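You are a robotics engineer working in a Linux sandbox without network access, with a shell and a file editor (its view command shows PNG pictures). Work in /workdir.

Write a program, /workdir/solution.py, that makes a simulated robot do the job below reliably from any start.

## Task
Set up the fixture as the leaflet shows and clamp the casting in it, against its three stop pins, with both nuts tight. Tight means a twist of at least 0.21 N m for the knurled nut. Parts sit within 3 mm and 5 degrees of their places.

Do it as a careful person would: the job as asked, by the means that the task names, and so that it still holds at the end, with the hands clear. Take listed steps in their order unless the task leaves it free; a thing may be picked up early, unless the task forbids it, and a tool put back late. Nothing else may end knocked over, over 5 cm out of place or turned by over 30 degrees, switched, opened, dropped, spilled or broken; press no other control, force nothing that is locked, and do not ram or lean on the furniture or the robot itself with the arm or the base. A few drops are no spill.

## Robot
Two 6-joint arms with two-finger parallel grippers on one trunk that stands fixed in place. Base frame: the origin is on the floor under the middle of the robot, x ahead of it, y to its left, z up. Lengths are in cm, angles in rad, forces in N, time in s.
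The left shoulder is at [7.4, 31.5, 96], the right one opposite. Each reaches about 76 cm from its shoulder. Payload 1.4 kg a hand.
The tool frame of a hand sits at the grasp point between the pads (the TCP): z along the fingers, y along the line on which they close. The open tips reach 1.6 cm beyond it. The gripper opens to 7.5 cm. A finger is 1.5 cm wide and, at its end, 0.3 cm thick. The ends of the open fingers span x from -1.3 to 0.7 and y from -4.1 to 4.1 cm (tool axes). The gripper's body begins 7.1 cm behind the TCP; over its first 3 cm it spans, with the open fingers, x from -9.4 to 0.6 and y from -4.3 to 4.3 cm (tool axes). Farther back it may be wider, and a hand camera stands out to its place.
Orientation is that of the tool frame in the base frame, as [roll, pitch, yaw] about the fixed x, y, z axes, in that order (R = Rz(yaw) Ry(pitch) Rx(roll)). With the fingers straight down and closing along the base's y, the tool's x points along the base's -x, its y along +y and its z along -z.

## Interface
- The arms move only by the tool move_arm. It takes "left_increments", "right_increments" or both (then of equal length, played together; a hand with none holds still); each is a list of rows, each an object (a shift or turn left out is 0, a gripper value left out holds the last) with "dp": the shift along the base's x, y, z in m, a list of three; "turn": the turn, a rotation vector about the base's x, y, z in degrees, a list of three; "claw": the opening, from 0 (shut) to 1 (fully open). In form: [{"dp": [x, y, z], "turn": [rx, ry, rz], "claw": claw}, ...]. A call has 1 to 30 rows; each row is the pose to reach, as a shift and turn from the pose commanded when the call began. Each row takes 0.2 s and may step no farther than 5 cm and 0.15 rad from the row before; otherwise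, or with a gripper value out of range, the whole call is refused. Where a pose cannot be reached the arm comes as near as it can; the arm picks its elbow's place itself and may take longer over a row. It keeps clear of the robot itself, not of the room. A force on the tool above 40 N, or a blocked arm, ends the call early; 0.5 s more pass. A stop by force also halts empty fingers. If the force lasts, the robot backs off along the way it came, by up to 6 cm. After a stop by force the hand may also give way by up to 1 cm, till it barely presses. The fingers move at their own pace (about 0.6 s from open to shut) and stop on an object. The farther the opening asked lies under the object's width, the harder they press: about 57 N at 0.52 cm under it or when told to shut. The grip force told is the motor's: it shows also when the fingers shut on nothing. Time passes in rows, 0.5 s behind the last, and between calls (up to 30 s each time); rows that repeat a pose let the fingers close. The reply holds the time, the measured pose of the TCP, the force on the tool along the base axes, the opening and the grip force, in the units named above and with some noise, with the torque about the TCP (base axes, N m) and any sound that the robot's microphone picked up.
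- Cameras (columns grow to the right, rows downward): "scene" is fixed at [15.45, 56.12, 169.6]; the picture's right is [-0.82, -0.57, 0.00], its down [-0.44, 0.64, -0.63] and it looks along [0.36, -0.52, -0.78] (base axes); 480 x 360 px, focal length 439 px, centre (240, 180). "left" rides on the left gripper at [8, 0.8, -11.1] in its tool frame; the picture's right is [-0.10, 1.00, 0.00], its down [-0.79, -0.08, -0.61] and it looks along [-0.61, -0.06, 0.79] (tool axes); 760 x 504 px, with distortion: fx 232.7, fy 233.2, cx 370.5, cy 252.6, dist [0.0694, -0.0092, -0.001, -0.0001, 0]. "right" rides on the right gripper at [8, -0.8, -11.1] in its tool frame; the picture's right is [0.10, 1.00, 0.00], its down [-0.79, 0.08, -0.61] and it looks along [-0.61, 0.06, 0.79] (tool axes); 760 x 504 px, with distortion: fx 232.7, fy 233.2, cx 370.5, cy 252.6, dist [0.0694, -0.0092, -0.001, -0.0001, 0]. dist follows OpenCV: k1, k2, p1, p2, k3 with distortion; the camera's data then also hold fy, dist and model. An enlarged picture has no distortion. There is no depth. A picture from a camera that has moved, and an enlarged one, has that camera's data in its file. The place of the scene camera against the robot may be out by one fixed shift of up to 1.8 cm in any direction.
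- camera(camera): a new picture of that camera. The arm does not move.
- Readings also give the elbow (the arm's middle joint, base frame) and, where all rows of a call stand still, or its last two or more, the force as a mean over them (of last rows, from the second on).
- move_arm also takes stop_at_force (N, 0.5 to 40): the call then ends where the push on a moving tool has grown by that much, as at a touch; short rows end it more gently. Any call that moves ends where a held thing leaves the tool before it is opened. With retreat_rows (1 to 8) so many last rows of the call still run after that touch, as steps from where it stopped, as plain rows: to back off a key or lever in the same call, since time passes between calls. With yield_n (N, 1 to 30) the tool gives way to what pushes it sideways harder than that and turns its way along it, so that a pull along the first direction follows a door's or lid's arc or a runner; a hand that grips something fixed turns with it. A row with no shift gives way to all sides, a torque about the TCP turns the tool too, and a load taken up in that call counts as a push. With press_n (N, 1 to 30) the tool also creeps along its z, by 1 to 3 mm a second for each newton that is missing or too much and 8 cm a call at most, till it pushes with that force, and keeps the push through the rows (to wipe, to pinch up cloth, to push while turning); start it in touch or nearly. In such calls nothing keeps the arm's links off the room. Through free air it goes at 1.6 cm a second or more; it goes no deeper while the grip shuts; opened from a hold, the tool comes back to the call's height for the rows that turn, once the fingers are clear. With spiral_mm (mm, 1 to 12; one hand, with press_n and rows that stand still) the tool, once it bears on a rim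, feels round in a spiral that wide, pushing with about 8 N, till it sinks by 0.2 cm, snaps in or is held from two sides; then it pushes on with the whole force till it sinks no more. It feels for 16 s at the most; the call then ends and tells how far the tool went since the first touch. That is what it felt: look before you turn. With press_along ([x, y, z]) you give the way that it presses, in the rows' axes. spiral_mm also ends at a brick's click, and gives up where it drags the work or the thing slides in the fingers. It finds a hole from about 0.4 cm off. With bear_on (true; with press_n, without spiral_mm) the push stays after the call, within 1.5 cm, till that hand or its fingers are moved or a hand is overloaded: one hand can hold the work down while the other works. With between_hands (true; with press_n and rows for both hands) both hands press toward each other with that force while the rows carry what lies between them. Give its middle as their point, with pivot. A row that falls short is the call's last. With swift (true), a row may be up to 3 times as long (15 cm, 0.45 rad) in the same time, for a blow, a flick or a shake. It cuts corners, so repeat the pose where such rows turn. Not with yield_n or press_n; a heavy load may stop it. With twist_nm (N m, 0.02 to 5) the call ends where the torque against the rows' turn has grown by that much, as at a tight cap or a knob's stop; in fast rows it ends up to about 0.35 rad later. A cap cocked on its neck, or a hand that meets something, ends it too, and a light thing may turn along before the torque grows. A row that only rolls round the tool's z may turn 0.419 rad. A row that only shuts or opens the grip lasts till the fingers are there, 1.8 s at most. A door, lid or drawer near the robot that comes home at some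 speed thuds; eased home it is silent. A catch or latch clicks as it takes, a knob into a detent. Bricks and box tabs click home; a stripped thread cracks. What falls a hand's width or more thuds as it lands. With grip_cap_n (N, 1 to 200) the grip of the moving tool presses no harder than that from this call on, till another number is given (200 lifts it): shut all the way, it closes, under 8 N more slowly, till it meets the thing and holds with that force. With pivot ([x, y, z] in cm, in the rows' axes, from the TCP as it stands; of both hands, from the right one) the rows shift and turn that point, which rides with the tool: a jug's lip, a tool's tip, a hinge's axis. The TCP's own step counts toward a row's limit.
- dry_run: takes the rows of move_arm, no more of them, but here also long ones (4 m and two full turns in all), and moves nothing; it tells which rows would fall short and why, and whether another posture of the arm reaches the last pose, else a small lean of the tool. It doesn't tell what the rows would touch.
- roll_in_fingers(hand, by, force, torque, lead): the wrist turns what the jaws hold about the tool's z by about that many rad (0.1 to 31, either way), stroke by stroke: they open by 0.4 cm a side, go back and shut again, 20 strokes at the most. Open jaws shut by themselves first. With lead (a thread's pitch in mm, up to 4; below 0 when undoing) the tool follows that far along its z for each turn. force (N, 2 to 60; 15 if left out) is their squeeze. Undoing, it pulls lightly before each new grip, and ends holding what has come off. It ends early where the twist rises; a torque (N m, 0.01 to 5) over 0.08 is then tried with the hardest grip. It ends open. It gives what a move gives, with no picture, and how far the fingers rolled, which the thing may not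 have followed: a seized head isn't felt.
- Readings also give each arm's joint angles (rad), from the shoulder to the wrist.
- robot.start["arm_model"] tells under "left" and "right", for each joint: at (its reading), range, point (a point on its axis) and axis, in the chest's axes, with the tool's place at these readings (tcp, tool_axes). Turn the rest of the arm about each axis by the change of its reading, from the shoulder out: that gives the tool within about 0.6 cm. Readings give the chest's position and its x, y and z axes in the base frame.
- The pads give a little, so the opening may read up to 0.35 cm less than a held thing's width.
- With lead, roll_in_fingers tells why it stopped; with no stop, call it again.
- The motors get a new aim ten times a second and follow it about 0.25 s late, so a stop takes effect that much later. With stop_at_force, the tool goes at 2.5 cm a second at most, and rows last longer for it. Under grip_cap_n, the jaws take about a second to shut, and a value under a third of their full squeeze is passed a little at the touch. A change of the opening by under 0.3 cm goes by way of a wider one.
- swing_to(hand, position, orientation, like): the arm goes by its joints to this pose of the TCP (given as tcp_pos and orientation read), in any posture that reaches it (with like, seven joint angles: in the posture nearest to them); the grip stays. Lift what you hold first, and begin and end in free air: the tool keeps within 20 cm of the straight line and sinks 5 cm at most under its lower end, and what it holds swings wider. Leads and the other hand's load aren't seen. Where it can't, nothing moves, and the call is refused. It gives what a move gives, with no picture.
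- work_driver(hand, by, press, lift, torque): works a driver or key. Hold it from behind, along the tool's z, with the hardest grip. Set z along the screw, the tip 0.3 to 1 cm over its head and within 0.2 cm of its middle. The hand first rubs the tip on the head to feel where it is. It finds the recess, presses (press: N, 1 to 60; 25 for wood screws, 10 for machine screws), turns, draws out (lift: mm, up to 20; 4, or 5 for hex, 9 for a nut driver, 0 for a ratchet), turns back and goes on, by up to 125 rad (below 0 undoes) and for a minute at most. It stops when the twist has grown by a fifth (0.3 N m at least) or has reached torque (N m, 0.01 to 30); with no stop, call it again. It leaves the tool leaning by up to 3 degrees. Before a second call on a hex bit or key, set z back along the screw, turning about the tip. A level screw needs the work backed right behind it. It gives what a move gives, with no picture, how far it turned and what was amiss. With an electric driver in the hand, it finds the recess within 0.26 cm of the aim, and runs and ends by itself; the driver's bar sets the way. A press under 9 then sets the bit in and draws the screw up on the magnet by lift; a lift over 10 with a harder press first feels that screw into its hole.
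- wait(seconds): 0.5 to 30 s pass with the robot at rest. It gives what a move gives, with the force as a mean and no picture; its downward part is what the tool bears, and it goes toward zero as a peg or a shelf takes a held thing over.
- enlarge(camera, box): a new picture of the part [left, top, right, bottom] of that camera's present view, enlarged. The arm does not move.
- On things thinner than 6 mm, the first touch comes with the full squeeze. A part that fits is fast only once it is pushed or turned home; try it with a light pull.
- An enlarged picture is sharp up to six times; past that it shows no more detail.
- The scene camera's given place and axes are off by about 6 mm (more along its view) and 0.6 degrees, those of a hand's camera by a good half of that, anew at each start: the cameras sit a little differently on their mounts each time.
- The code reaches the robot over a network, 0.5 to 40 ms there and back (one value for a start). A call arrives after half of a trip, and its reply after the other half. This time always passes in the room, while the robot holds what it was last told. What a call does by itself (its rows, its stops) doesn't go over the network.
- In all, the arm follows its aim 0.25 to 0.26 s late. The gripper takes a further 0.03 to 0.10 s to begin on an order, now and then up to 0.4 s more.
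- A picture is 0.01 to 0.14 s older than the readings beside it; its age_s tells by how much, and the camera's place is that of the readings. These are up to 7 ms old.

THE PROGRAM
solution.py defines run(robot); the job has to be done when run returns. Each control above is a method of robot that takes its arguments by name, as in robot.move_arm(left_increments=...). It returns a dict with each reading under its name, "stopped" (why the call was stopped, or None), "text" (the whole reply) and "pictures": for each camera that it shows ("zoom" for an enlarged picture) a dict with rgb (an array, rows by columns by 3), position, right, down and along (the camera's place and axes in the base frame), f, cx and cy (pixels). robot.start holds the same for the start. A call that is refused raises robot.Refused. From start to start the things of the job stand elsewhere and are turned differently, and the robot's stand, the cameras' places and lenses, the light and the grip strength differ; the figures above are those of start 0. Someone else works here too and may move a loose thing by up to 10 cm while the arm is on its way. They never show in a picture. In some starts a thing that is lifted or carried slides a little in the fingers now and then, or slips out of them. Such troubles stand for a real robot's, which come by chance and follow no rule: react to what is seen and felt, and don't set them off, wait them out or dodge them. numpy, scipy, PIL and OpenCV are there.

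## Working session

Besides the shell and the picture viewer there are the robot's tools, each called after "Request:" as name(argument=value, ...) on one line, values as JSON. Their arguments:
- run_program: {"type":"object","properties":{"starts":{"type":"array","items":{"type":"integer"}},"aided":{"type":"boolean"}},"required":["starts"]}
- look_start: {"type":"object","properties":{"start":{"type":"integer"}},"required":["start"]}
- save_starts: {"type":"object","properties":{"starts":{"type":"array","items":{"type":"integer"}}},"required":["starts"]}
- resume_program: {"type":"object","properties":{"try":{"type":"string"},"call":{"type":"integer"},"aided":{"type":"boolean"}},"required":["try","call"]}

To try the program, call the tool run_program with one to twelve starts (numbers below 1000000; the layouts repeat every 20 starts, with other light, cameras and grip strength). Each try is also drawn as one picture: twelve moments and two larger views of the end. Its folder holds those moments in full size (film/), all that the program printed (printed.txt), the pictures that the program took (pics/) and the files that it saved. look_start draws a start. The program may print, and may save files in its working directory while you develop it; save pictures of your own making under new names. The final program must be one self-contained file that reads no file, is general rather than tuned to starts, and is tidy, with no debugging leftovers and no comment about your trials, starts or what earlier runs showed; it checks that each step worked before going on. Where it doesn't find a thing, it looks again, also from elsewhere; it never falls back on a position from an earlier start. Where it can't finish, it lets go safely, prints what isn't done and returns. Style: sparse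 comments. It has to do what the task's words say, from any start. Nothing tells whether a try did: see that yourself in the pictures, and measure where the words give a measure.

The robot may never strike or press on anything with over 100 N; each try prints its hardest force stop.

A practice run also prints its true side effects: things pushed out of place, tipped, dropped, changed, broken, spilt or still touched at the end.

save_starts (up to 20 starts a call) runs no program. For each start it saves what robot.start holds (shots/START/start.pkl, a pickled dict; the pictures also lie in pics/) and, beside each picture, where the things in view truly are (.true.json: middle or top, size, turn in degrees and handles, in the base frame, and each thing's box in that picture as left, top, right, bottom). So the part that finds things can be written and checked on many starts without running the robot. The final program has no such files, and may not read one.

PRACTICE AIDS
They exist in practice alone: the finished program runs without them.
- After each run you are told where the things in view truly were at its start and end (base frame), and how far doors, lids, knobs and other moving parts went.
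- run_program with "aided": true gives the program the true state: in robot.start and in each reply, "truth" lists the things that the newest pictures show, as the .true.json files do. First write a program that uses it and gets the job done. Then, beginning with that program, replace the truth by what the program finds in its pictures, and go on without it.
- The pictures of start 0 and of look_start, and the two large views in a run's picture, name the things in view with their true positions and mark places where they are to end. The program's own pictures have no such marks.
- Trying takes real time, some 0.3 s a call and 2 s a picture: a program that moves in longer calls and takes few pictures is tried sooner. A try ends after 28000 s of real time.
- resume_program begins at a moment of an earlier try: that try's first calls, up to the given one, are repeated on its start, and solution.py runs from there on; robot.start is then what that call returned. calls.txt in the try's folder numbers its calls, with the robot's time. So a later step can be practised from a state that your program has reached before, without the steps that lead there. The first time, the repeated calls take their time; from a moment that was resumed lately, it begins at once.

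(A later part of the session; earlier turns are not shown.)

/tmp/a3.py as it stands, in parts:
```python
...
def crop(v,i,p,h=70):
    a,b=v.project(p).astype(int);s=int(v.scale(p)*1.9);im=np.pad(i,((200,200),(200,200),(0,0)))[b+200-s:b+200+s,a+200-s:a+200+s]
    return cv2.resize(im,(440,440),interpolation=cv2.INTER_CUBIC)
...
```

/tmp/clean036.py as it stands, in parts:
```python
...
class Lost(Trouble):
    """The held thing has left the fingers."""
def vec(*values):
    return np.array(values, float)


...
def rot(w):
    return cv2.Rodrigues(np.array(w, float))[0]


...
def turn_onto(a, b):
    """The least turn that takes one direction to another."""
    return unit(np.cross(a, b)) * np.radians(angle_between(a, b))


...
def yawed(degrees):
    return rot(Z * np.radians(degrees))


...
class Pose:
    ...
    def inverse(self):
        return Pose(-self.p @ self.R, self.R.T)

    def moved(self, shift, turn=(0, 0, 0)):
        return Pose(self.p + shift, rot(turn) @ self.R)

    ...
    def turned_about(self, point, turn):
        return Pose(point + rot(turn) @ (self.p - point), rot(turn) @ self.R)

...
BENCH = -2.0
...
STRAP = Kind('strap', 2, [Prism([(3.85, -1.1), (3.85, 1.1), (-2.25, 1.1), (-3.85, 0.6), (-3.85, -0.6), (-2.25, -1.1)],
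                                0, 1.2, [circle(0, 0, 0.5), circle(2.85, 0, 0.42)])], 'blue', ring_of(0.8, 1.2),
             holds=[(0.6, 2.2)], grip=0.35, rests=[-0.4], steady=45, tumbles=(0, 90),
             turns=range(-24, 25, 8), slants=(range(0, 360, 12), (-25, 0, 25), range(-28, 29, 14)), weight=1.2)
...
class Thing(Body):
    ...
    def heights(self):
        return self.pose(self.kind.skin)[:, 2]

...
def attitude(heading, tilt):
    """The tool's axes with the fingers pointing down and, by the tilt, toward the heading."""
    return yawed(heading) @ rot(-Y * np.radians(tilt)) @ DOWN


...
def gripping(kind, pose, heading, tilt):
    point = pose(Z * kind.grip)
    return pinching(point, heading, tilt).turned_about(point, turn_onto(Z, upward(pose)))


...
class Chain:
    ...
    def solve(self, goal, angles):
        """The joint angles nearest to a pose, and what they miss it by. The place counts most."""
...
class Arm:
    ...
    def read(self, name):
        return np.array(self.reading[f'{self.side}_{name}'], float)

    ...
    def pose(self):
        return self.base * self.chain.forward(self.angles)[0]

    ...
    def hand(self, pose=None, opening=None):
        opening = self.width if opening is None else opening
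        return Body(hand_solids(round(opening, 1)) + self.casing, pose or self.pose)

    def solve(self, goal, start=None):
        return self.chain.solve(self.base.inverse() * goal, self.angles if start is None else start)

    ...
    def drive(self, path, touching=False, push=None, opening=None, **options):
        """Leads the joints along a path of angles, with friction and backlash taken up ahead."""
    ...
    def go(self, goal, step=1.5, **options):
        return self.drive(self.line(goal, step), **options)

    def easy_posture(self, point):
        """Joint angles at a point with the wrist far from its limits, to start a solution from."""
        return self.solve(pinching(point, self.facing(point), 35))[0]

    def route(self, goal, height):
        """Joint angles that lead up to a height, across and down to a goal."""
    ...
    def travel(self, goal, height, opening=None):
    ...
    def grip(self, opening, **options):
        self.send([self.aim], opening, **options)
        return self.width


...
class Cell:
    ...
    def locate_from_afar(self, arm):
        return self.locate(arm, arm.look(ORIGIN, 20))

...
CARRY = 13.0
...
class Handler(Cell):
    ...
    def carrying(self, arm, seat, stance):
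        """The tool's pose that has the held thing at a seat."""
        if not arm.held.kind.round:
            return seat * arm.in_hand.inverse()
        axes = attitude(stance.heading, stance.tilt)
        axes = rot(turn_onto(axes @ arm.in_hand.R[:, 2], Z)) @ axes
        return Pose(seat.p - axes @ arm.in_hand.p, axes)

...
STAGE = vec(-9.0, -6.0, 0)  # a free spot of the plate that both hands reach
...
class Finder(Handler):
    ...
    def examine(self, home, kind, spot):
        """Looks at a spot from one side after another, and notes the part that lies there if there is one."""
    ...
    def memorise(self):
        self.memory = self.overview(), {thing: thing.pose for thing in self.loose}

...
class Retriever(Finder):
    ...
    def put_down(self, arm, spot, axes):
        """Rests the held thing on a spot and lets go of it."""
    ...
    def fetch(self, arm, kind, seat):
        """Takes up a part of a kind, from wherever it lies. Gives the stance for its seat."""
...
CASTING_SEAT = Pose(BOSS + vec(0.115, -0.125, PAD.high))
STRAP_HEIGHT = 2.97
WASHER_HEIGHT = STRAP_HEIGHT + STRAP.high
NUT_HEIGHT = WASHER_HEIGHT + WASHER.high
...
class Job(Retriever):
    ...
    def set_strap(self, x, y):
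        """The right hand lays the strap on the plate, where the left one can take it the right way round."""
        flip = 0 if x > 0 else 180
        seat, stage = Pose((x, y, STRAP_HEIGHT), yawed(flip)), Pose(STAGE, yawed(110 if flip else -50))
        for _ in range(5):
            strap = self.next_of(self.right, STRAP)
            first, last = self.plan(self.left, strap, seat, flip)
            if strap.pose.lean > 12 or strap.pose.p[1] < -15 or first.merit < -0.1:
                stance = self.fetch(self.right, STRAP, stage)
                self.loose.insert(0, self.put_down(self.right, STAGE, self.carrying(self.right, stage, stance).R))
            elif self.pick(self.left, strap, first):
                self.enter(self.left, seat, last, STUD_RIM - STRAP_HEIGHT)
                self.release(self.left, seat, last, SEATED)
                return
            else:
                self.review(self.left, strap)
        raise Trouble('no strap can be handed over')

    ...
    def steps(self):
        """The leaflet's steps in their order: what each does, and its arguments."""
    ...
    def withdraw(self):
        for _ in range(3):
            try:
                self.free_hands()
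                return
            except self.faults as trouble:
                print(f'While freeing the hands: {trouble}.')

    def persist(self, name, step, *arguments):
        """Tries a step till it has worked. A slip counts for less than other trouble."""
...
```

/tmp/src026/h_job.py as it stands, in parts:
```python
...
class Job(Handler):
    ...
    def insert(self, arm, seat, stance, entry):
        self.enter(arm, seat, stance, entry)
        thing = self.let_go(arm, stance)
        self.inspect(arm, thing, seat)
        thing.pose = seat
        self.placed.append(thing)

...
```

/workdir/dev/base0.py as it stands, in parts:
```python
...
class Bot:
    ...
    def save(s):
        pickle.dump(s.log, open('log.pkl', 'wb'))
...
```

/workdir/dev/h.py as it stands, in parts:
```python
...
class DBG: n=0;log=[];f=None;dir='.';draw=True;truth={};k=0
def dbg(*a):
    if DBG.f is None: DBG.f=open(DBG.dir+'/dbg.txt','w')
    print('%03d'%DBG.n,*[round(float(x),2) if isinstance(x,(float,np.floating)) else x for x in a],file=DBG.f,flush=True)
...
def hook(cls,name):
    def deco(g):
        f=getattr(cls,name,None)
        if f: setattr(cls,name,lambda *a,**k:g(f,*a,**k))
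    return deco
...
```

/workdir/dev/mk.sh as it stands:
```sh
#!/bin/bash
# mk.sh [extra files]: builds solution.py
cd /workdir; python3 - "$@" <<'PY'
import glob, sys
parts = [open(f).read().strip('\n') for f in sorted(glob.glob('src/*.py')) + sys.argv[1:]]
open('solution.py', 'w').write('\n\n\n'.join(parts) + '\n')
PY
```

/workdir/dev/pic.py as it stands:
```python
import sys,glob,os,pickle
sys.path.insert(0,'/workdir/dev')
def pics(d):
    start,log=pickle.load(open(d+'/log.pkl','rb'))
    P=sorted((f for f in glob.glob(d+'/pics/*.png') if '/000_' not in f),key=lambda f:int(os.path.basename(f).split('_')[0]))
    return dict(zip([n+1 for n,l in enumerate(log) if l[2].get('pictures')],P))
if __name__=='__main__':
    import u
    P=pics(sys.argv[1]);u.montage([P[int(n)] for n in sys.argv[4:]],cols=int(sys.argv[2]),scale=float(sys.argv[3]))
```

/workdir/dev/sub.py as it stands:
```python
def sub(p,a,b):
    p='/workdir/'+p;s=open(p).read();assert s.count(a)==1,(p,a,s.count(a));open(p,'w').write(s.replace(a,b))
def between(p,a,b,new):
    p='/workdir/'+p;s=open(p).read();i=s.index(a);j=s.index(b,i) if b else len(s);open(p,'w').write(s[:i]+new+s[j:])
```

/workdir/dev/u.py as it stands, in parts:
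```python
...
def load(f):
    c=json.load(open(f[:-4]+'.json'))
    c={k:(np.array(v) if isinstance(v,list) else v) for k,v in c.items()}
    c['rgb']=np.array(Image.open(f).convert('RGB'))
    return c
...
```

```bash
cd /workdir; python3 - <<'EOF'
import sys; sys.path.insert(0,'dev')
from sub import *
sub('src/i_job.py','''STRAP_HEIGHT = 2.97
''','''HANDOVER = vec(-8, -18, BENCH)
STRAP_HEIGHT = 2.97
''')
sub('src/i_job.py','''lays the strap on the plate, where''','''lays the strap on the bench, where''')
sub('src/i_job.py','''Pose(STAGE, yawed(110 if flip else -50))''','''Pose(HANDOVER, yawed(115 if flip else -50))''')
sub('src/i_job.py','''if strap.pose.lean > 12 or strap.pose.p[1] < -15 or first.merit < -0.1:''','''if strap.pose.lean > 12 or first.merit < 0:''')
sub('src/i_job.py','''self.put_down(self.right, STAGE, self.carrying''','''self.put_down(self.right, stage.p, self.carrying''')
EOF
cat > dev/x15.py <<'EOF'
# straps: laid on their side once each, and dropped once each by the left hand
LIMIT=1700
class Enough(BaseException): pass
DBG.side=[];DBG.drop=[]
@hook(Retriever,'put_down')
def _(f,c,arm,spot,axes):
    n=sum(t.kind is STRAP for t in c.placed)
    if sys._getframe(2).f_code.co_name=='set_strap' and n not in DBG.side:
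        DBG.side.append(n);best=[]
        odd=c.robot.start['left_tcp_pos'][0]>25
        p=vec(-6+4*n,-24-3*odd,BENCH+3.2)
        for h,t,l in itertools.product(range(-60,101,20),(10,25,40),(72,-72)):
            tool=Pose(p,attitude(h,t)@rot(X*np.radians(l)))*Pose(-arm.in_hand(.6*Z))
            th=Thing(STRAP,tool*arm.in_hand)
            low=min(tool(np.vstack([s.points for s in arm.hand().solids]))[:,2])
            if low>BENCH+.5: best.append((arm.solve(tool,arm.easy_posture(p))[1]+abs(th.pose.R[2,0])*2+.001*abs(h-(0 if n else 60)),h,t,l,tool))
        m,h,t,l,tool=min(best,key=lambda e:e[0])
        tool=tool.moved(-Z*min(Thing(STRAP,tool*arm.in_hand).heights.min()-BENCH-.3,min(tool(np.vstack([s.points for s in arm.hand().solids]))[:,2])-BENCH-.9))
        arm.travel(tool,CARRY);dbg('DROP side',m,h,t,l,(arm.pose*arm.in_hand).p,(arm.pose*arm.in_hand).lean)
        arm.held=None;arm.load=0.;arm.grip(arm.width+.6)
        arm.go(arm.pose*Pose(-4*Z));arm.grip(0)
        raise Lost('laid on its side')
    return f(c,arm,spot,axes)
@hook(Handler,'bring')
def _(f,c,arm,seat,stance,lift):
    n=sum(t.kind is STRAP for t in c.placed)
    if arm.held.kind is STRAP and n not in DBG.drop:
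        DBG.drop.append(n)
        arm.drive(arm.route(c.carrying(arm,seat.moved(lift*Z),stance),CARRY)[:3+4*n])
        dbg('DROP',arm.held.kind.name,(arm.pose*arm.in_hand).p)
        arm.grip(arm.width+.5);arm.grip(0)
    return f(c,arm,seat,stance,lift)
@hook(Job,'persist')
def _(f,c,name,*a):
    if 'washer' in name: return False
    try: return f(c,name,*a)
    except Enough: return False
@hook(Finder,'examine')
def _(f,c,*a):
    if time.time()-DBG.t0>LIMIT: raise Enough
    return f(c,*a)
EOF
dev/mk.sh dev/h.py dev/x15.py; cat > /tmp/st2.py <<'EOF'
import pickle,sys,itertools
exec(open('/tmp/clean036.py').read())
class R:
    Refused=Exception
    start=pickle.load(open('/workdir/shots/103/start.pkl','rb'))
c=Job(R);arm=c.right
arm.base=Pose((-52,0,-76))
in_hand=gripping(STRAP,Pose(),0,14).inverse()
p=vec(-6,-24,BENCH+3.2);best=[]
for h,t,l in itertools.product(range(-60,101,20),(10,25,40),(72,-72)):
    tool=Pose(p,attitude(h,t)@rot(X*np.radians(l)))*Pose(-in_hand(.6*Z))
    th=Thing(STRAP,tool*in_hand)
    low=min(tool(np.vstack([s.points for s in arm.hand(opening=2.2).solids]))[:,2])
    best.append((round(arm.solve(tool,arm.easy_posture(p))[1],2),round(th.pose.R[2,0],2),round(th.pose.lean),round(low,1),h,t,l))
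for b in sorted(best)[:20]: print(b)
EOF
python3 /tmp/st2.py
```

```text
(0.0, np.float64(0.09), 70, np.float64(-0.7), -40, 10, -72)
(0.0, np.float64(0.09), 70, np.float64(-0.7), -20, 10, -72)
(0.0, np.float64(0.09), 70, np.float64(-0.7), 0, 10, -72)
(0.0, np.float64(0.09), 70, np.float64(-0.7), 20, 10, 72)
(0.0, np.float64(0.09), 70, np.float64(-0.7), 40, 10, 72)
(0.0, np.float64(0.09), 70, np.float64(-0.7), 60, 10, 72)
(0.0, np.float64(0.34), 68, np.float64(-1.7), -40, 25, -72)
(0.0, np.float64(0.34), 68, np.float64(-1.7), -20, 25, -72)
(0.0, np.float64(0.34), 68, np.float64(-1.7), 0, 25, -72)
(0.0, np.float64(0.34), 68, np.float64(-0.7), 20, 25, 72)
(0.0, np.float64(0.34), 68, np.float64(-0.7), 40, 25, 72)
(0.0, np.float64(0.34), 68, np.float64(-0.7), 60, 25, 72)
(0.0, np.float64(0.57), 67, np.float64(-4.2), -40, 40, -72)
(0.0, np.float64(0.57), 67, np.float64(-4.2), -20, 40, -72)
(0.0, np.float64(0.57), 67, np.float64(-4.2), 0, 40, -72)
(0.0, np.float64(0.57), 67, np.float64(-3.0), 20, 40, 72)
(0.0, np.float64(0.57), 67, np.float64(-3.0), 40, 40, 72)
(0.06, np.float64(0.57), 67, np.float64(-3.0), 60, 40, 72)
(0.17, np.float64(0.09), 70, np.float64(-0.7), -60, 10, -72)
(0.3, np.float64(0.09), 70, np.float64(-0.7), 80, 10, 72)
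```

```bash
cd /workdir; python3 - <<'EOF'
import sys; sys.path.insert(0,'dev')
from sub import *
sub('dev/x15.py','if low>BENCH+.5:','if low>BENCH+.5 and tool.R[1,2]>.5:')
sub('dev/x15.py','(10,25,40),(72,-72)','(4,),(72,-72)')
EOF
dev/mk.sh dev/h.py dev/x15.py; sed -i 's/(10,25,40)/(4,)/; s/round(low,1),h/round(low,1),tool.R[:,2].round(2).tolist(),h/' /tmp/st2.py; python3 /tmp/st2.py | head -8
```

```text
(0.0, np.float64(-0.01), 72, np.float64(-0.7), [0.02, 0.95, -0.31], 0, 4, -72)
(0.0, np.float64(-0.01), 72, np.float64(-0.7), [0.35, -0.89, -0.31], 20, 4, 72)
(0.0, np.float64(-0.01), 72, np.float64(-0.7), [0.35, 0.89, -0.31], -20, 4, -72)
(0.0, np.float64(-0.01), 72, np.float64(-0.7), [0.63, -0.71, -0.31], 40, 4, 72)
(0.0, np.float64(-0.01), 72, np.float64(-0.7), [0.63, 0.71, -0.31], -40, 4, -72)
(0.0, np.float64(-0.01), 72, np.float64(-0.7), [0.83, -0.46, -0.31], 60, 4, 72)
(0.09, np.float64(-0.01), 72, np.float64(-0.7), [0.83, 0.46, -0.31], -60, 4, -72)
(0.23, np.float64(-0.01), 72, np.float64(-0.7), [0.94, -0.14, -0.31], 80, 4, 72)
```

Request:
run_program(starts=[7,8])

```text
start 7: the program ran to its end; ended at 990 s after 561 calls; force stops 0; side effects: none; picture: runs/039_start7/film.png
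truly, at the start (base frame, cm): rest pad middle [53.3, 31.7, 76.0], turned -90.0 degrees; rest pad middle [53.3, 22.7, 76.0], turned -90.0 degrees; rest pad middle [58.7, 27.2, 76.0], turned -90.0 degrees; stop pin middle [58.7, 31.7, 77.3], turned -90.0 degrees; stop pin middle [58.8, 18.3, 77.3], turned -90.0 degrees; stop pin middle [53.3, 18.3, 77.3], turned -90.0 degrees; heel post middle [53.3, 27.2, 77.1], turned -90.0 degrees; heel post middle [58.7, 22.8, 77.1], turned -90.0 degrees; master casting middle [54.9, -23.4, 76.3], turned -88.0 degrees; strap clamp middle [56.4, -37.1, 76.2], turned -94.0 degrees; thick washer middle [53.4, 39.5, 76.1], turned -90.0 degrees; strap clamp middle [55.3, -41.5, 76.2], turned -89.0 degrees; thick washer middle [58.6, 39.5, 76.1], turned -90.0 degrees; knurled nut middle [41.9, 30.2, 74.9], turned -101.0 degrees; knurled nut middle [44.9, 24.0, 74.9], turned -57.0 degrees
truly, at the end (base frame, cm): rest pad middle [52.0, -6.0, 76.0], turned -131.0 degrees; rest pad middle [55.9, 3.5, 76.0], turned -79.0 degrees; rest pad middle [48.1, 3.5, 76.0], turned -104.0 degrees; stop pin middle [50.0, -9.3, 77.3], turned -136.0 degrees; stop pin middle [57.9, 7.2, 77.3], turned -79.0 degrees; stop pin middle [57.8, -5.5, 77.3], turned -97.0 degrees; heel post middle [61.8, 3.5, 77.1], turned -99.0 degrees; heel post middle [42.2, 3.5, 77.1], turned -102.0 degrees; master casting middle [52.2, -0.2, 79.7], turned -90.0 degrees; strap clamp middle [59.0, 3.5, 79.6], turned -90.0 degrees; thick washer middle [53.4, 39.5, 76.1], turned -90.0 degrees; strap clamp middle [45.0, 3.5, 79.6], turned 91.0 degrees; thick washer middle [58.6, 39.5, 76.1], turned -90.0 degrees; knurled nut middle [41.9, 30.2, 74.9], turned -101.0 degrees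; knurled nut middle [44.9, 24.0, 74.9], turned -57.0 degrees
far strap: laid on its side.
far strap: the strap has slipped in the fingers.
near strap: laid on its side.
near strap: the strap has slipped in the fingers.
Not done: far washer, near washer, far knurled nut, near knurled nut.

start 8: the program ran to its end; ended at 1029 s after 572 calls; force stops 0; side effects: none; picture: runs/039_start8/film.png
truly, at the start (base frame, cm): rest pad middle [53.3, 31.7, 76.0], turned -90.0 degrees; rest pad middle [53.3, 22.7, 76.0], turned -90.0 degrees; rest pad middle [58.7, 27.2, 76.0], turned -90.0 degrees; stop pin middle [58.7, 31.7, 77.3], turned -90.0 degrees; stop pin middle [58.8, 18.3, 77.3], turned -90.0 degrees; stop pin middle [53.3, 18.3, 77.3], turned -90.0 degrees; heel post middle [53.3, 27.2, 77.1], turned -90.0 degrees; heel post middle [58.7, 22.8, 77.1], turned -90.0 degrees; master casting middle [48.1, -25.2, 76.3], turned -84.0 degrees; strap clamp middle [55.2, -38.6, 76.2], turned -89.0 degrees; thick washer middle [53.4, 39.5, 76.1], turned -90.0 degrees; strap clamp middle [56.1, -44.1, 76.2], turned -82.0 degrees; thick washer middle [58.6, 39.5, 76.1], turned -90.0 degrees; knurled nut middle [37.8, 17.1, 74.9], turned -109.0 degrees; knurled nut middle [47.6, 18.4, 74.9], turned -96.0 degrees
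truly, at the end (base frame, cm): rest pad middle [52.0, -6.0, 76.0], turned -131.0 degrees; rest pad middle [55.9, 3.5, 76.0], turned -79.0 degrees; rest pad middle [48.1, 3.5, 76.0], turned -104.0 degrees; stop pin middle [50.0, -9.4, 77.3], turned -138.0 degrees; stop pin middle [57.9, 7.2, 77.3], turned -79.0 degrees; stop pin middle [57.8, -5.5, 77.3], turned -96.0 degrees; heel post middle [61.8, 3.5, 77.1], turned -97.0 degrees; heel post middle [42.2, 3.5, 77.1], turned -89.0 degrees; master casting middle [52.2, -0.2, 79.7], turned -90.0 degrees; strap clamp middle [58.9, 3.5, 79.6], turned -90.0 degrees; thick washer middle [53.4, 39.5, 76.1], turned -90.0 degrees; strap clamp middle [45.1, 3.5, 79.6], turned -90.0 degrees; thick washer middle [58.6, 39.5, 76.1], turned -90.0 degrees; knurled nut middle [37.8, 17.1, 74.9], turned -109.0 degrees; knurled nut middle [47.6, 18.4, 74.9], turned -96.0 degrees
far strap: laid on its side.
far strap: the strap has slipped in the fingers.
near strap: laid on its side.
near strap: the strap has slipped in the fingers.
Not done: far washer, near washer, far knurled nut, near knurled nut.
```

```bash
cd /workdir; for s in 7 8; do echo == $s; sed -n '/STEP far strap/,$p' runs/039_start$s/dbg.txt | grep -E "STEP|WITHDRAW|HUNT|EXAMINE|MOVE|STOPPED|TEXT|INSPECT|DROP|PLAN" | cut -c1-230; done; ls runs/039_start8/o_5*.jpg | tr '\n' ' '
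```

```text
== 7
325 STEP far strap 501.6 690.25
329 PLAN strap [  4.36 -36.89  -0.39] [ 6.90  3.50  2.97] h-7 t44 o3.4 m-51.29 h0 t44 o3.4 m0.29 1.5
329 PLAN strap [  4.36 -36.89  -0.39] [ -8.00 -18.00  -2.00] h-7 t14 o4.2 m0.80 h-50 t14 o4.2 m0.60 0.95
341 DROP side 0.07 0 4 -72 [ -5.57 -23.48   1.40] 70.4
344 WITHDRAW laid on its side 537.3 727.31
347 HUNT strap
355 EXAMINE strap [ -5.75 -20.50  -1.40] True strap [ -5.33 -20.62  -2.22] lean1 yaw-30
355 PLAN strap [ -5.33 -20.62  -2.22] [ 6.90  3.50  2.97] h-30 t44 o4.2 m0.73 h0 t44 o3.4 m0.29 0.7
366 DROP strap [ -5.73 -20.16   5.56]
368 WITHDRAW the strap has slipped in the fingers 593.7 794.29
371 HUNT strap
379 EXAMINE strap [ -5.50 -20.25  -1.40] True strap [ -5.90 -19.79  -2.14] lean1 yaw-27
379 PLAN strap [ -5.90 -19.79  -2.14] [ 6.90  3.50  2.97] h-27 t41 o4.2 m0.61 h0 t41 o3.4 m0.63 0.88
408 INSPECT strap 0.87 0.89* 0.30 [ 0.13  0.01 -0.07  0.91 -0.27 -0.05]
408 STEP near strap 668.2 895.95
412 PLAN strap [  3.29 -41.52  -0.43] [-6.90  3.50  2.97] h-179 t8 o3.4 m-72.21 h0 t8 o4.2 m0.61 1.84
412 PLAN strap [  3.29 -41.52  -0.43] [ -8.00 -18.00  -2.00] h1 t11 o4.2 m0.58 h115 t11 o4.2 m0.51 1.14
428 DROP side 0.05 -20 4 -72 [ -1.88 -23.51   0.64] 71.2
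431 WITHDRAW laid on its side 709.5 939.83
434 HUNT strap
442 EXAMINE strap [ -1.25 -27.00  -1.40] True strap [ -2.85 -25.93  -2.11] lean1 yaw-38
442 PLAN strap [ -2.85 -25.93  -2.11] [-6.90  3.50  2.97] h142 t8 o3.4 m-35.98 h0 t8 o4.2 m0.61 1.17
442 PLAN strap [ -2.85 -25.93  -2.11] [ -8.00 -18.00  -2.00] h-38 t8 o4.2 m0.67 h115 t8 o4.2 m0.51 1.05
449 EXAMINE strap [ -2.84 -25.92  -1.51] False 
449 HUNT strap
457 EXAMINE strap [  6.25 -25.25  -1.40] True strap [  6.88 -25.98  -2.22] lean1 yaw-52
457 MOVE right strap [  6.88 -25.98  -2.22] lean1 yaw-52 5.13 grasp 0.38 h-52 t25 l0 o4.2 at0.6 len0 -> [ -8.00 -30.00  -2.00] h0 t25 l0 => lean 1 dir 180 yaw 0
478 EXAMINE strap [ -8.21 -30.12  -1.42] True strap [ -8.18 -30.10  -2.17] lean1 yaw-0
478 PLAN strap [ -8.18 -30.10  -2.17] [ -8.00 -18.00  -2.00] h-0 t8 o4.2 m0.80 h115 t8 o4.2 m0.51 0.99
493 PLAN strap [ -8.04 -18.21  -2.15] [-6.90  3.50  2.97] h-65 t35 o4.2 m0.76 h0 t35 o4.2 m0.61 0.94
503 DROP strap [ -7.13 -14.37  10.65]
504 TEXT heard: thud
505 WITHDRAW the strap has slipped in the fingers 878.4 1168.62
507 HUNT strap
517 EXAMINE strap [-10.50 -17.00  -1.40] True strap [-12.82 -18.92  -2.10] lean1 yaw34
517 PLAN strap [-12.82 -18.92  -2.10] [-6.90  3.50  2.97] h-146 t14 o3.4 m-9.58 h0 t14 o4.2 m0.61 0.89
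517 PLAN strap [-12.82 -18.92  -2.10] [ -8.00 -18.00  -2.00] h34 t8 o4.2 m0.75 h115 t8 o4.2 m0.51 1.06
534 PLAN strap [ -7.96 -18.24  -2.08] [-6.90  3.50  2.97] h-65 t35 o4.2 m0.76 h0 t35 o4.2 m0.61 1.27
559 INSPECT strap 0.82* 0.56 0.36 [-0.08 -0.03 -0.03 -0.34  0.51  0.62]
559 WITHDRAW None 982.3 1310.92
== 8
312 STEP far strap 495.7 685.44
316 PLAN strap [  3.24 -38.61  -0.44] [ 6.90  3.50  2.97] h1 t44 o3.4 m-56.07 h0 t44 o3.4 m0.29 1.38
316 PLAN strap [  3.24 -38.61  -0.44] [ -8.00 -18.00  -2.00] h1 t8 o4.2 m0.72 h-50 t8 o4.2 m0.60 1.04
325 DROP side 0.13 -20 4 -72 [ -5.79 -26.56   0.40] 71.09
328 WITHDRAW laid on its side 530.6 722.3
331 HUNT strap
339 EXAMINE strap [ -2.50 -25.75  -1.40] True strap [ -4.84 -25.27  -2.19] lean1 yaw-34
339 PLAN strap [ -4.84 -25.27  -2.19] [ 6.90  3.50  2.97] h-34 t44 o3.4 m-5.23 h0 t44 o3.4 m0.29 1.0
339 PLAN strap [ -4.84 -25.27  -2.19] [ -8.00 -18.00  -2.00] h-34 t8 o4.2 m0.68 h-50 t8 o4.2 m0.60 1.32
356 PLAN strap [ -8.33 -17.79  -2.19] [ 6.90  3.50  2.97] h-50 t32 o4.2 m0.79 h0 t32 o3.4 m0.63 0.79
366 DROP strap [ -8.25 -17.85   6.05]
368 WITHDRAW the strap has slipped in the fingers 612.6 824.0
371 HUNT strap
379 EXAMINE strap [ -7.50 -18.25  -1.40] True strap [ -9.04 -17.34  -2.19] lean1 yaw-37
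379 PLAN strap [ -9.04 -17.34  -2.19] [ 6.90  3.50  2.97] h-37 t32 o4.2 m0.75 h0 t32 o3.4 m0.63 0.94
415 INSPECT strap 0.91 0.92* 0.27 [ 0.06 -0.01 -0.07  0.34 -0.15 -0.21]
415 STEP near strap 694.9 936.97
419 PLAN strap [  4.14 -44.06  -0.43] [-6.90  3.50  2.97] h-172 t11 o3.4 m-84.03 h0 t11 o4.2 m0.60 1.71
419 PLAN strap [  4.14 -44.06  -0.43] [ -8.00 -18.00  -2.00] h8 t11 o4.2 m0.54 h115 t11 o4.2 m0.51 1.05
433 DROP side 0.04 -20 4 -72 [ -2.05 -26.50   0.40] 71.08
436 WITHDRAW laid on its side 734.8 978.24
439 HUNT strap
447 EXAMINE strap [ -0.50 -24.25  -1.40] True strap [ -1.34 -23.89  -2.19] lean1 yaw-35
447 PLAN strap [ -1.34 -23.89  -2.19] [-6.90  3.50  2.97] h145 t8 o3.4 m-34.90 h0 t8 o4.2 m0.60 1.14
447 PLAN strap [ -1.34 -23.89  -2.19] [ -8.00 -18.00  -2.00] h-35 t8 o4.2 m0.67 h115 t8 o4.2 m0.51 1.19
463 PLAN strap [ -8.02 -18.16  -2.06] [-6.90  3.50  2.97] h-65 t35 o4.2 m0.76 h0 t35 o4.2 m0.60 0.9
476 DROP strap [ -7.03 -15.15  10.85]
478 WITHDRAW the strap has slipped in the fingers 823.8 1084.52
480 HUNT strap
488 EXAMINE strap [ -7.50 -16.25  -1.40] True strap [ -6.37 -15.99  -2.24] lean1 yaw-161
488 PLAN strap [ -6.37 -15.99  -2.24] [-6.90  3.50  2.97] h19 t44 o3.4 m-5.83 h0 t44 o4.2 m0.60 0.81
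488 MOVE right strap [ -6.37 -15.99  -2.24] lean1 yaw-161 4.3 grasp 0.40 h19 t25 l0 o4.2 at0.6 len0 -> [ -8.00 -18.00  -2.00] h120 t25 l0 => lean 0 dir -60 yaw -60
509 EXAMINE strap [ -8.48 -17.93  -1.55] True strap [ -8.26 -18.05  -2.27] lean1 yaw-60
509 MOVE right strap [ -8.26 -18.05  -2.27] lean1 yaw-60 8.04 grasp 0.34 h-60 t25 l0 o4.2 at0.6 len0 -> [ -8.00 -30.00  -2.00] h0 t25 l0 => lean 1 dir 180 yaw -0
530 EXAMINE strap [ -8.16 -29.98  -1.35] True strap [ -8.20 -29.94  -2.20] lean1 yaw-0
530 PLAN strap [ -8.20 -29.94  -2.20] [ -8.00 -18.00  -2.00] h-0 t8 o4.2 m0.80 h115 t8 o4.2 m0.51 1.07
545 PLAN strap [ -7.81 -18.19  -2.05] [-6.90  3.50  2.97] h-65 t35 o4.2 m0.76 h0 t35 o4.2 m0.60 0.91
570 INSPECT strap 0.85* 0.47 0.35 [ 0.02  0.01 -0.04 -0.08  0.23  0.03]
570 WITHDRAW None 1020.5 1362.86
runs/039_start8/o_500.jpg runs/039_start8/o_501.jpg runs/039_start8/o_508.jpg runs/039_start8/o_509.jpg runs/039_start8/o_511.jpg runs/039_start8/o_513.jpg runs/039_start8/o_521.jpg runs/039_start8/o_522.jpg runs/039_start8/o_529.jpg runs/039_start8/o_530.jpg runs/039_start8/o_532.jpg runs/039_start8/o_534.jpg runs/039_start8/o_539.jpg runs/039_start8/o_540.jpg runs/039_start8/o_549.jpg runs/039_start8/o_551.jpg runs/039_start8/o_556.jpg runs/039_start8/o_558.jpg runs/039_start8/o_566.jpg runs/039_start8/o_570.jpg 
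```

View /workdir/runs/039_start8/film.png

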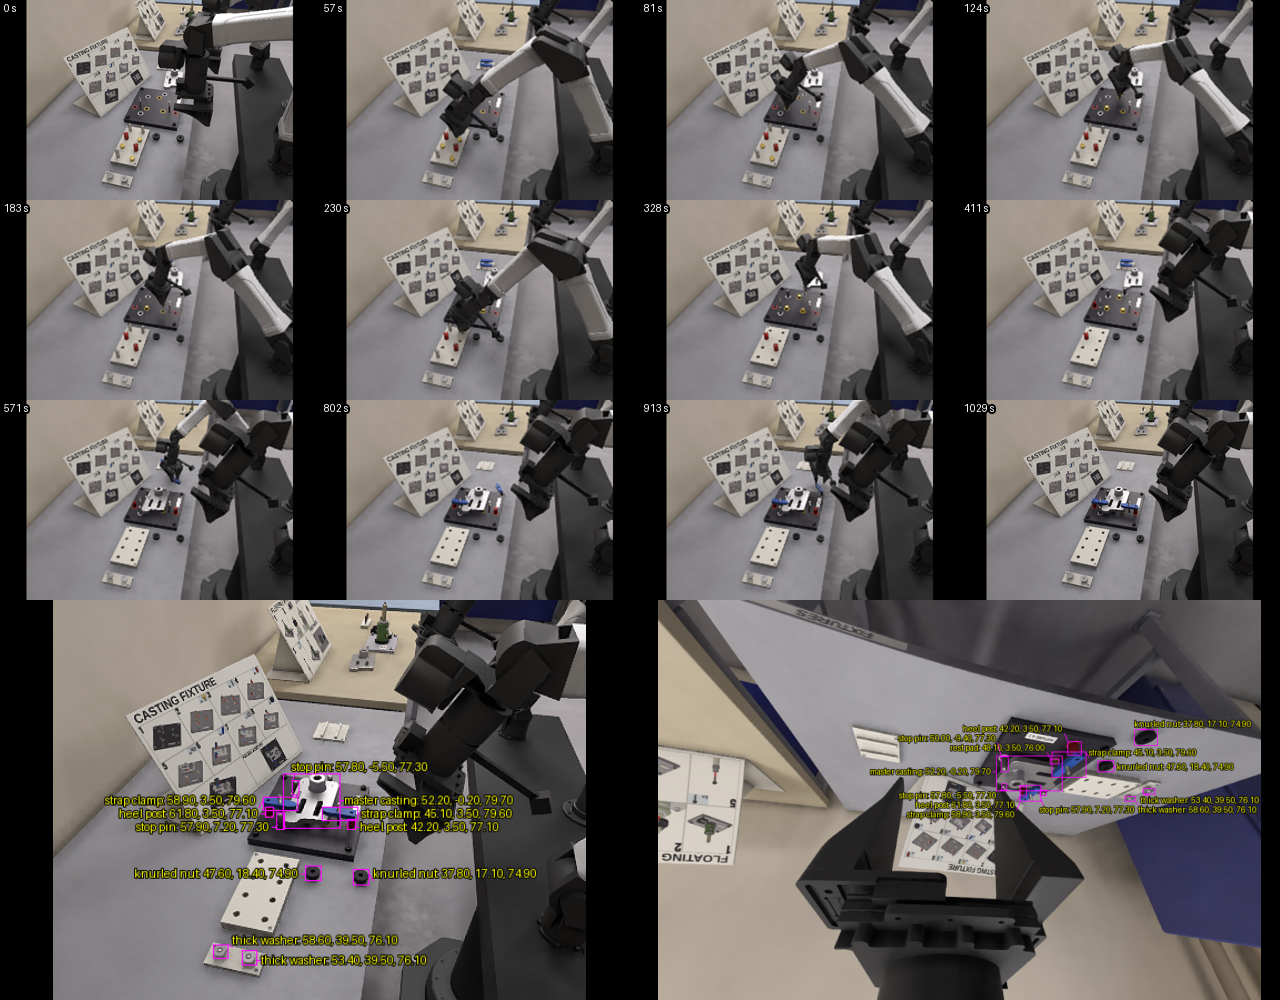

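```bash
cd /workdir; python3 dev/pic.py runs/039_start8 3 0.7 488 513 549 551 556 570 && cp /tmp/m.png /tmp/m1.png; python3 dev/pic.py runs/039_start8 3 0.7 419 421 465 && echo ok || ls runs/039_start8/o_4*
```

```text
runs/039_start8/o_411.jpg
runs/039_start8/o_415.jpg
runs/039_start8/o_422.jpg
runs/039_start8/o_424.jpg
runs/039_start8/o_440.jpg
runs/039_start8/o_441.jpg
runs/039_start8/o_446.jpg
runs/039_start8/o_447.jpg
runs/039_start8/o_449.jpg
runs/039_start8/o_451.jpg
runs/039_start8/o_457.jpg
runs/039_start8/o_458.jpg
runs/039_start8/o_467.jpg
runs/039_start8/o_469.jpg
runs/039_start8/o_481.jpg
runs/039_start8/o_482.jpg
runs/039_start8/o_487.jpg
runs/039_start8/o_488.jpg
runs/039_start8/o_490.jpg
runs/039_start8/o_492.jpgTraceback (most recent call last):
  File "/workdir/dev/pic.py", line 9, in <module>
    P=pics(sys.argv[1]);u.montage([P[int(n)] for n in sys.argv[4:]],cols=int(sys.argv[2]),scale=float(sys.argv[3]))
                                   ~^^^^^^^^
KeyError: 421
```

View /tmp/m1.png

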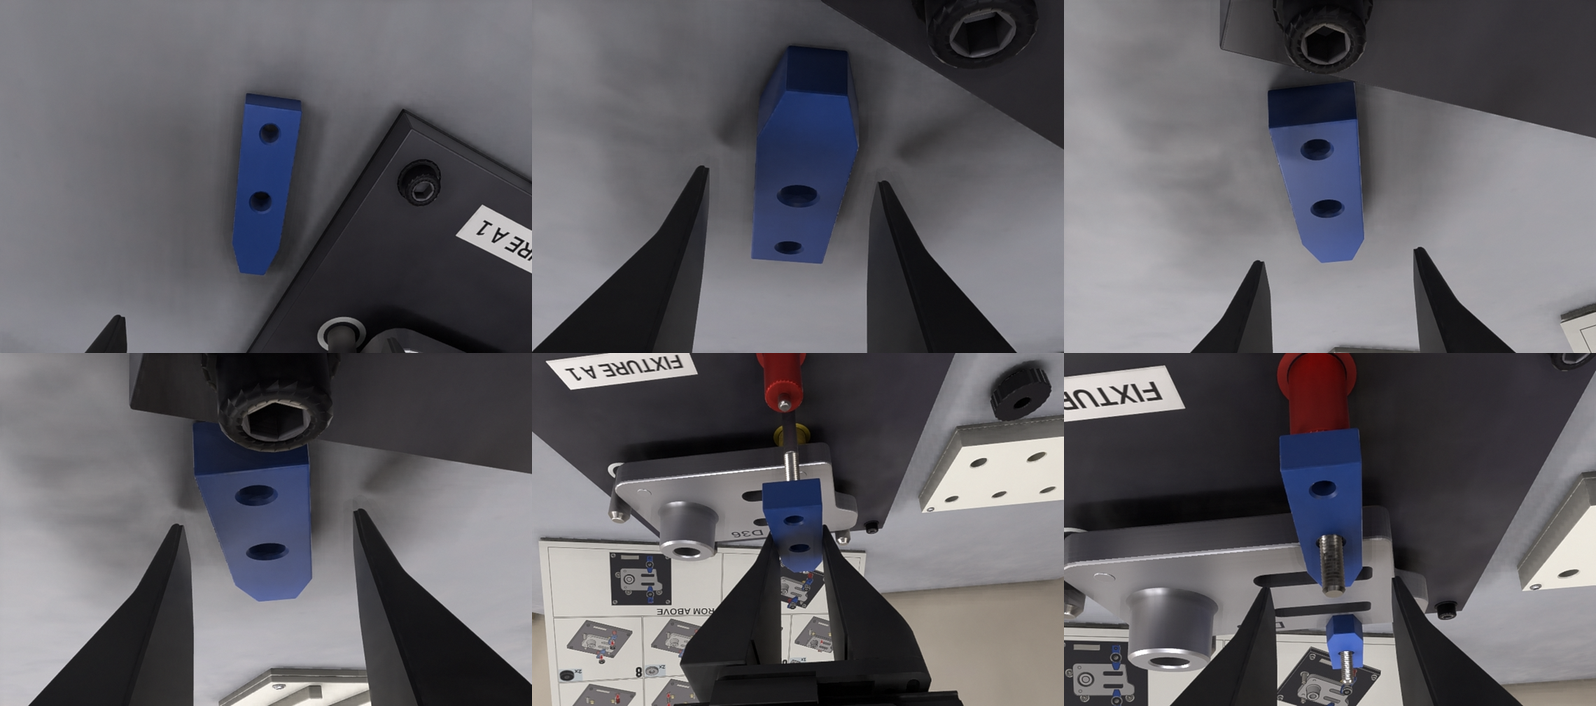

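```bash
cd /workdir; python3 - <<'EOF'
import sys; sys.path.insert(0,'dev')
from pic import pics
from PIL import Image
import numpy as np
P=pics('runs/039_start8')
ims=[]
for n in (449,451,467,469,511,513,549,551):
    im=np.array(Image.open(P[n]).convert('RGB')).astype(float)
    m=(im[...,2]>1.5*im[...,0]+5)&(im[...,2]>50)
    ys,xs=np.nonzero(m);cx,cy=int(np.median(xs)),int(np.median(ys))
    c=Image.open(P[n]).convert('RGB').crop((cx-100,cy-150,cx+100,cy+150)).resize((400,600),Image.LANCZOS)
    ims.append(np.clip((np.array(c)/255.)**.6*255,0,255).astype(np.uint8))
Image.fromarray(np.vstack([np.hstack(ims[:4]),np.hstack(ims[4:])])).save('/tmp/m.png')
EOF
```

```text
(no output)
```

View /tmp/m.png

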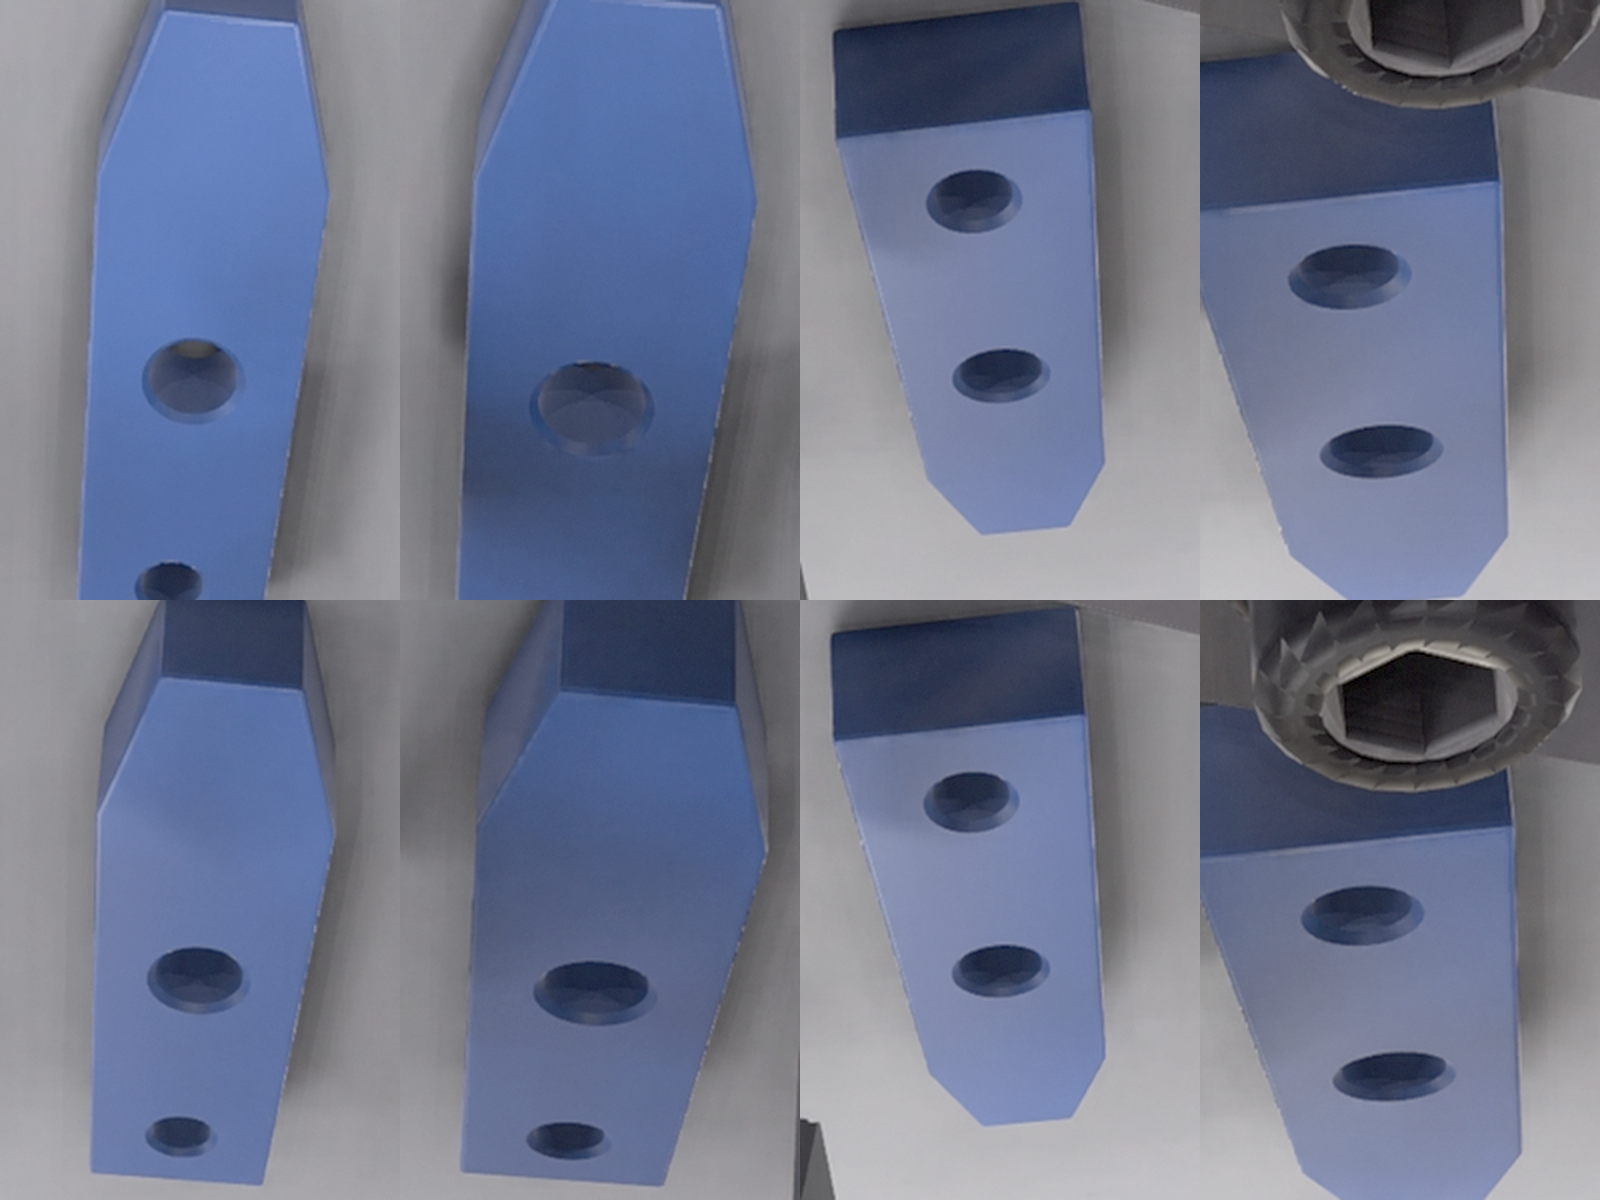

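```bash
cd /workdir; python3 - <<'EOF'
import sys; sys.path.insert(0,'dev')
from pic import pics
from PIL import Image
import numpy as np
P=pics('runs/039_start8')
ims=[]
for n in (422,424,449,511):
    im=np.array(Image.open(P[n]).convert('RGB')).astype(float)
    m=(im[...,2]>1.5*im[...,0]+5)&(im[...,2]>50)
    ys,xs=np.nonzero(m);cx,cy=int(np.median(xs)),int(np.median(ys))
    c=Image.open(P[n]).convert('RGB').crop((cx-100,cy-170,cx+100,cy+210)).resize((400,760),Image.LANCZOS)
    ims.append(np.clip((np.array(c)/255.)**.6*255,0,255).astype(np.uint8))
Image.fromarray(np.hstack(ims)).save('/tmp/m.png')
EOF
python3 - <<'EOF'
import json
t=json.load(open('/workdir/shots/103/pics/000_scene.true.json'))
for x in (t if isinstance(t,list) else t.get('things',t)):
    if 'strap' in str(x) or 'washer' in str(x): print(x)
EOF
```

```text
{'name': 'strap clamp', 'centre': [56.6, -37.0, 76.2], 'size': [2.2, 7.7, 1.2], 'yaw': -88.0, 'tilt': 0, 'foot_top_z': [75.6, 76.8], 'box': [274, 92, 281, 99]}
{'name': 'thick washer', 'centre': [53.4, 39.5, 76.1], 'size': [2.3, 2.3, 0.6], 'yaw': -90.0, 'tilt': 0, 'foot_top_z': [75.8, 76.4], 'box': [161, 239, 168, 247]}
{'name': 'strap clamp', 'centre': [55.3, -43.9, 76.2], 'size': [2.2, 7.7, 1.2], 'yaw': -90.0, 'tilt': 0, 'foot_top_z': [75.6, 76.8]}
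{'name': 'thick washer', 'centre': [58.6, 39.5, 76.1], 'size': [2.3, 2.3, 0.6], 'yaw': -90.0, 'tilt': 0, 'foot_top_z': [75.8, 76.4], 'box': [148, 231, 156, 238]}
```

View /tmp/m.png

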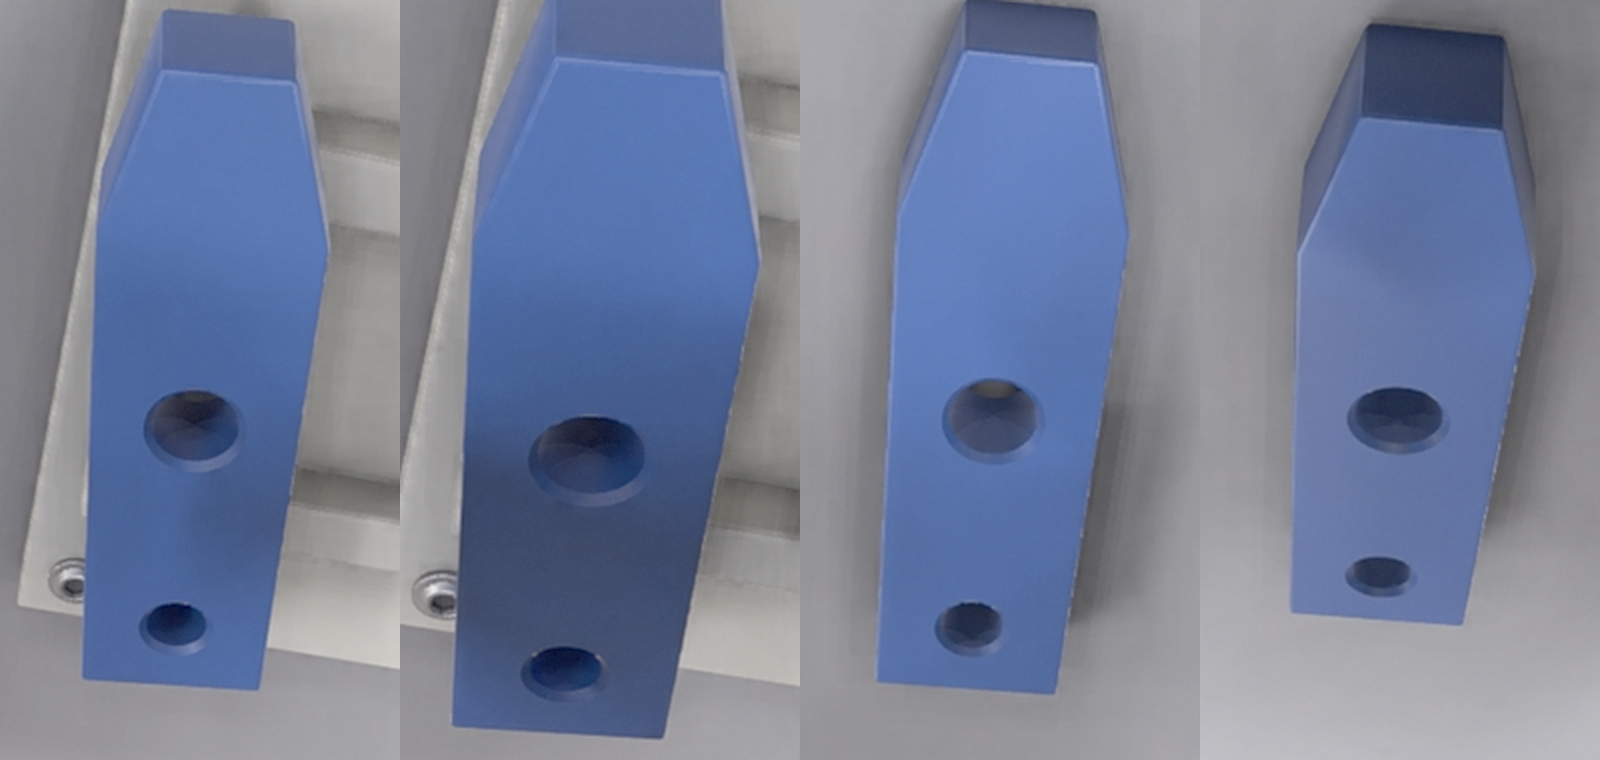

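```bash
cd /workdir; cat > dev/x16.py <<'EOF'
# lays a strap on its side on the plate, and has it laid flat again
LIMIT=620
class Enough(BaseException): pass
@hook(Retriever,'best_move')
def _(f,c,*a):
    if time.time()-DBG.t0>LIMIT+100: raise Enough
    return f(c,*a)
def _run(robot):
    c=Job(robot);steps=c.steps();arm=c.right;n=0
    for s in steps[:2]: c.persist(*s)
    c.memorise()
    try:
        while time.time()-DBG.t0<LIMIT:
            try:
                c.fetch(arm,STRAP,Pose(HANDOVER,yawed(-50)));n+=1;best=[]
                p=vec(-8.3,-4.5,1.1)
                for h,l in itertools.product(range(-70,131,10),(78,-78)):
                    tool=Pose(p,attitude(h,0)@rot(X*np.radians(l)))
                    tool=tool.turned_about(p,turn_onto((tool.R@arm.in_hand.R)[:,0],(tool.R@arm.in_hand.R)[:,0]*vec(1,1,0)))*Pose(-arm.in_hand(.6*Z))
                    if tool.R[0,2]>.5: best.append((arm.solve(tool,arm.easy_posture(p))[1]-.2*tool.R[0,2],h,l,tool))
                m,h,l,tool=min(best,key=lambda e:e[0])
                tool=tool.moved(-Z*(Thing(STRAP,tool*arm.in_hand).heights.min()-.35))
                arm.travel(tool.moved(3*Z),CARRY);c.locate_from_afar(arm);arm.go(tool,.5)
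                dbg('DROP side',m,h,l,(arm.pose*arm.in_hand).p,(arm.pose*arm.in_hand).lean)
                arm.held=None;arm.load=0.;arm.grip(arm.width+.7)
                arm.go(arm.pose*Pose(-3*Z),.3);arm.go(arm.pose.moved(8*Z))
                c.examine(arm,STRAP,p)
            except c.faults as t:
                print(t);c.withdraw()
    except Enough: pass
    c.withdraw()
EOF
dev/mk.sh dev/h.py dev/x16.py
```

```text
(no output)
```

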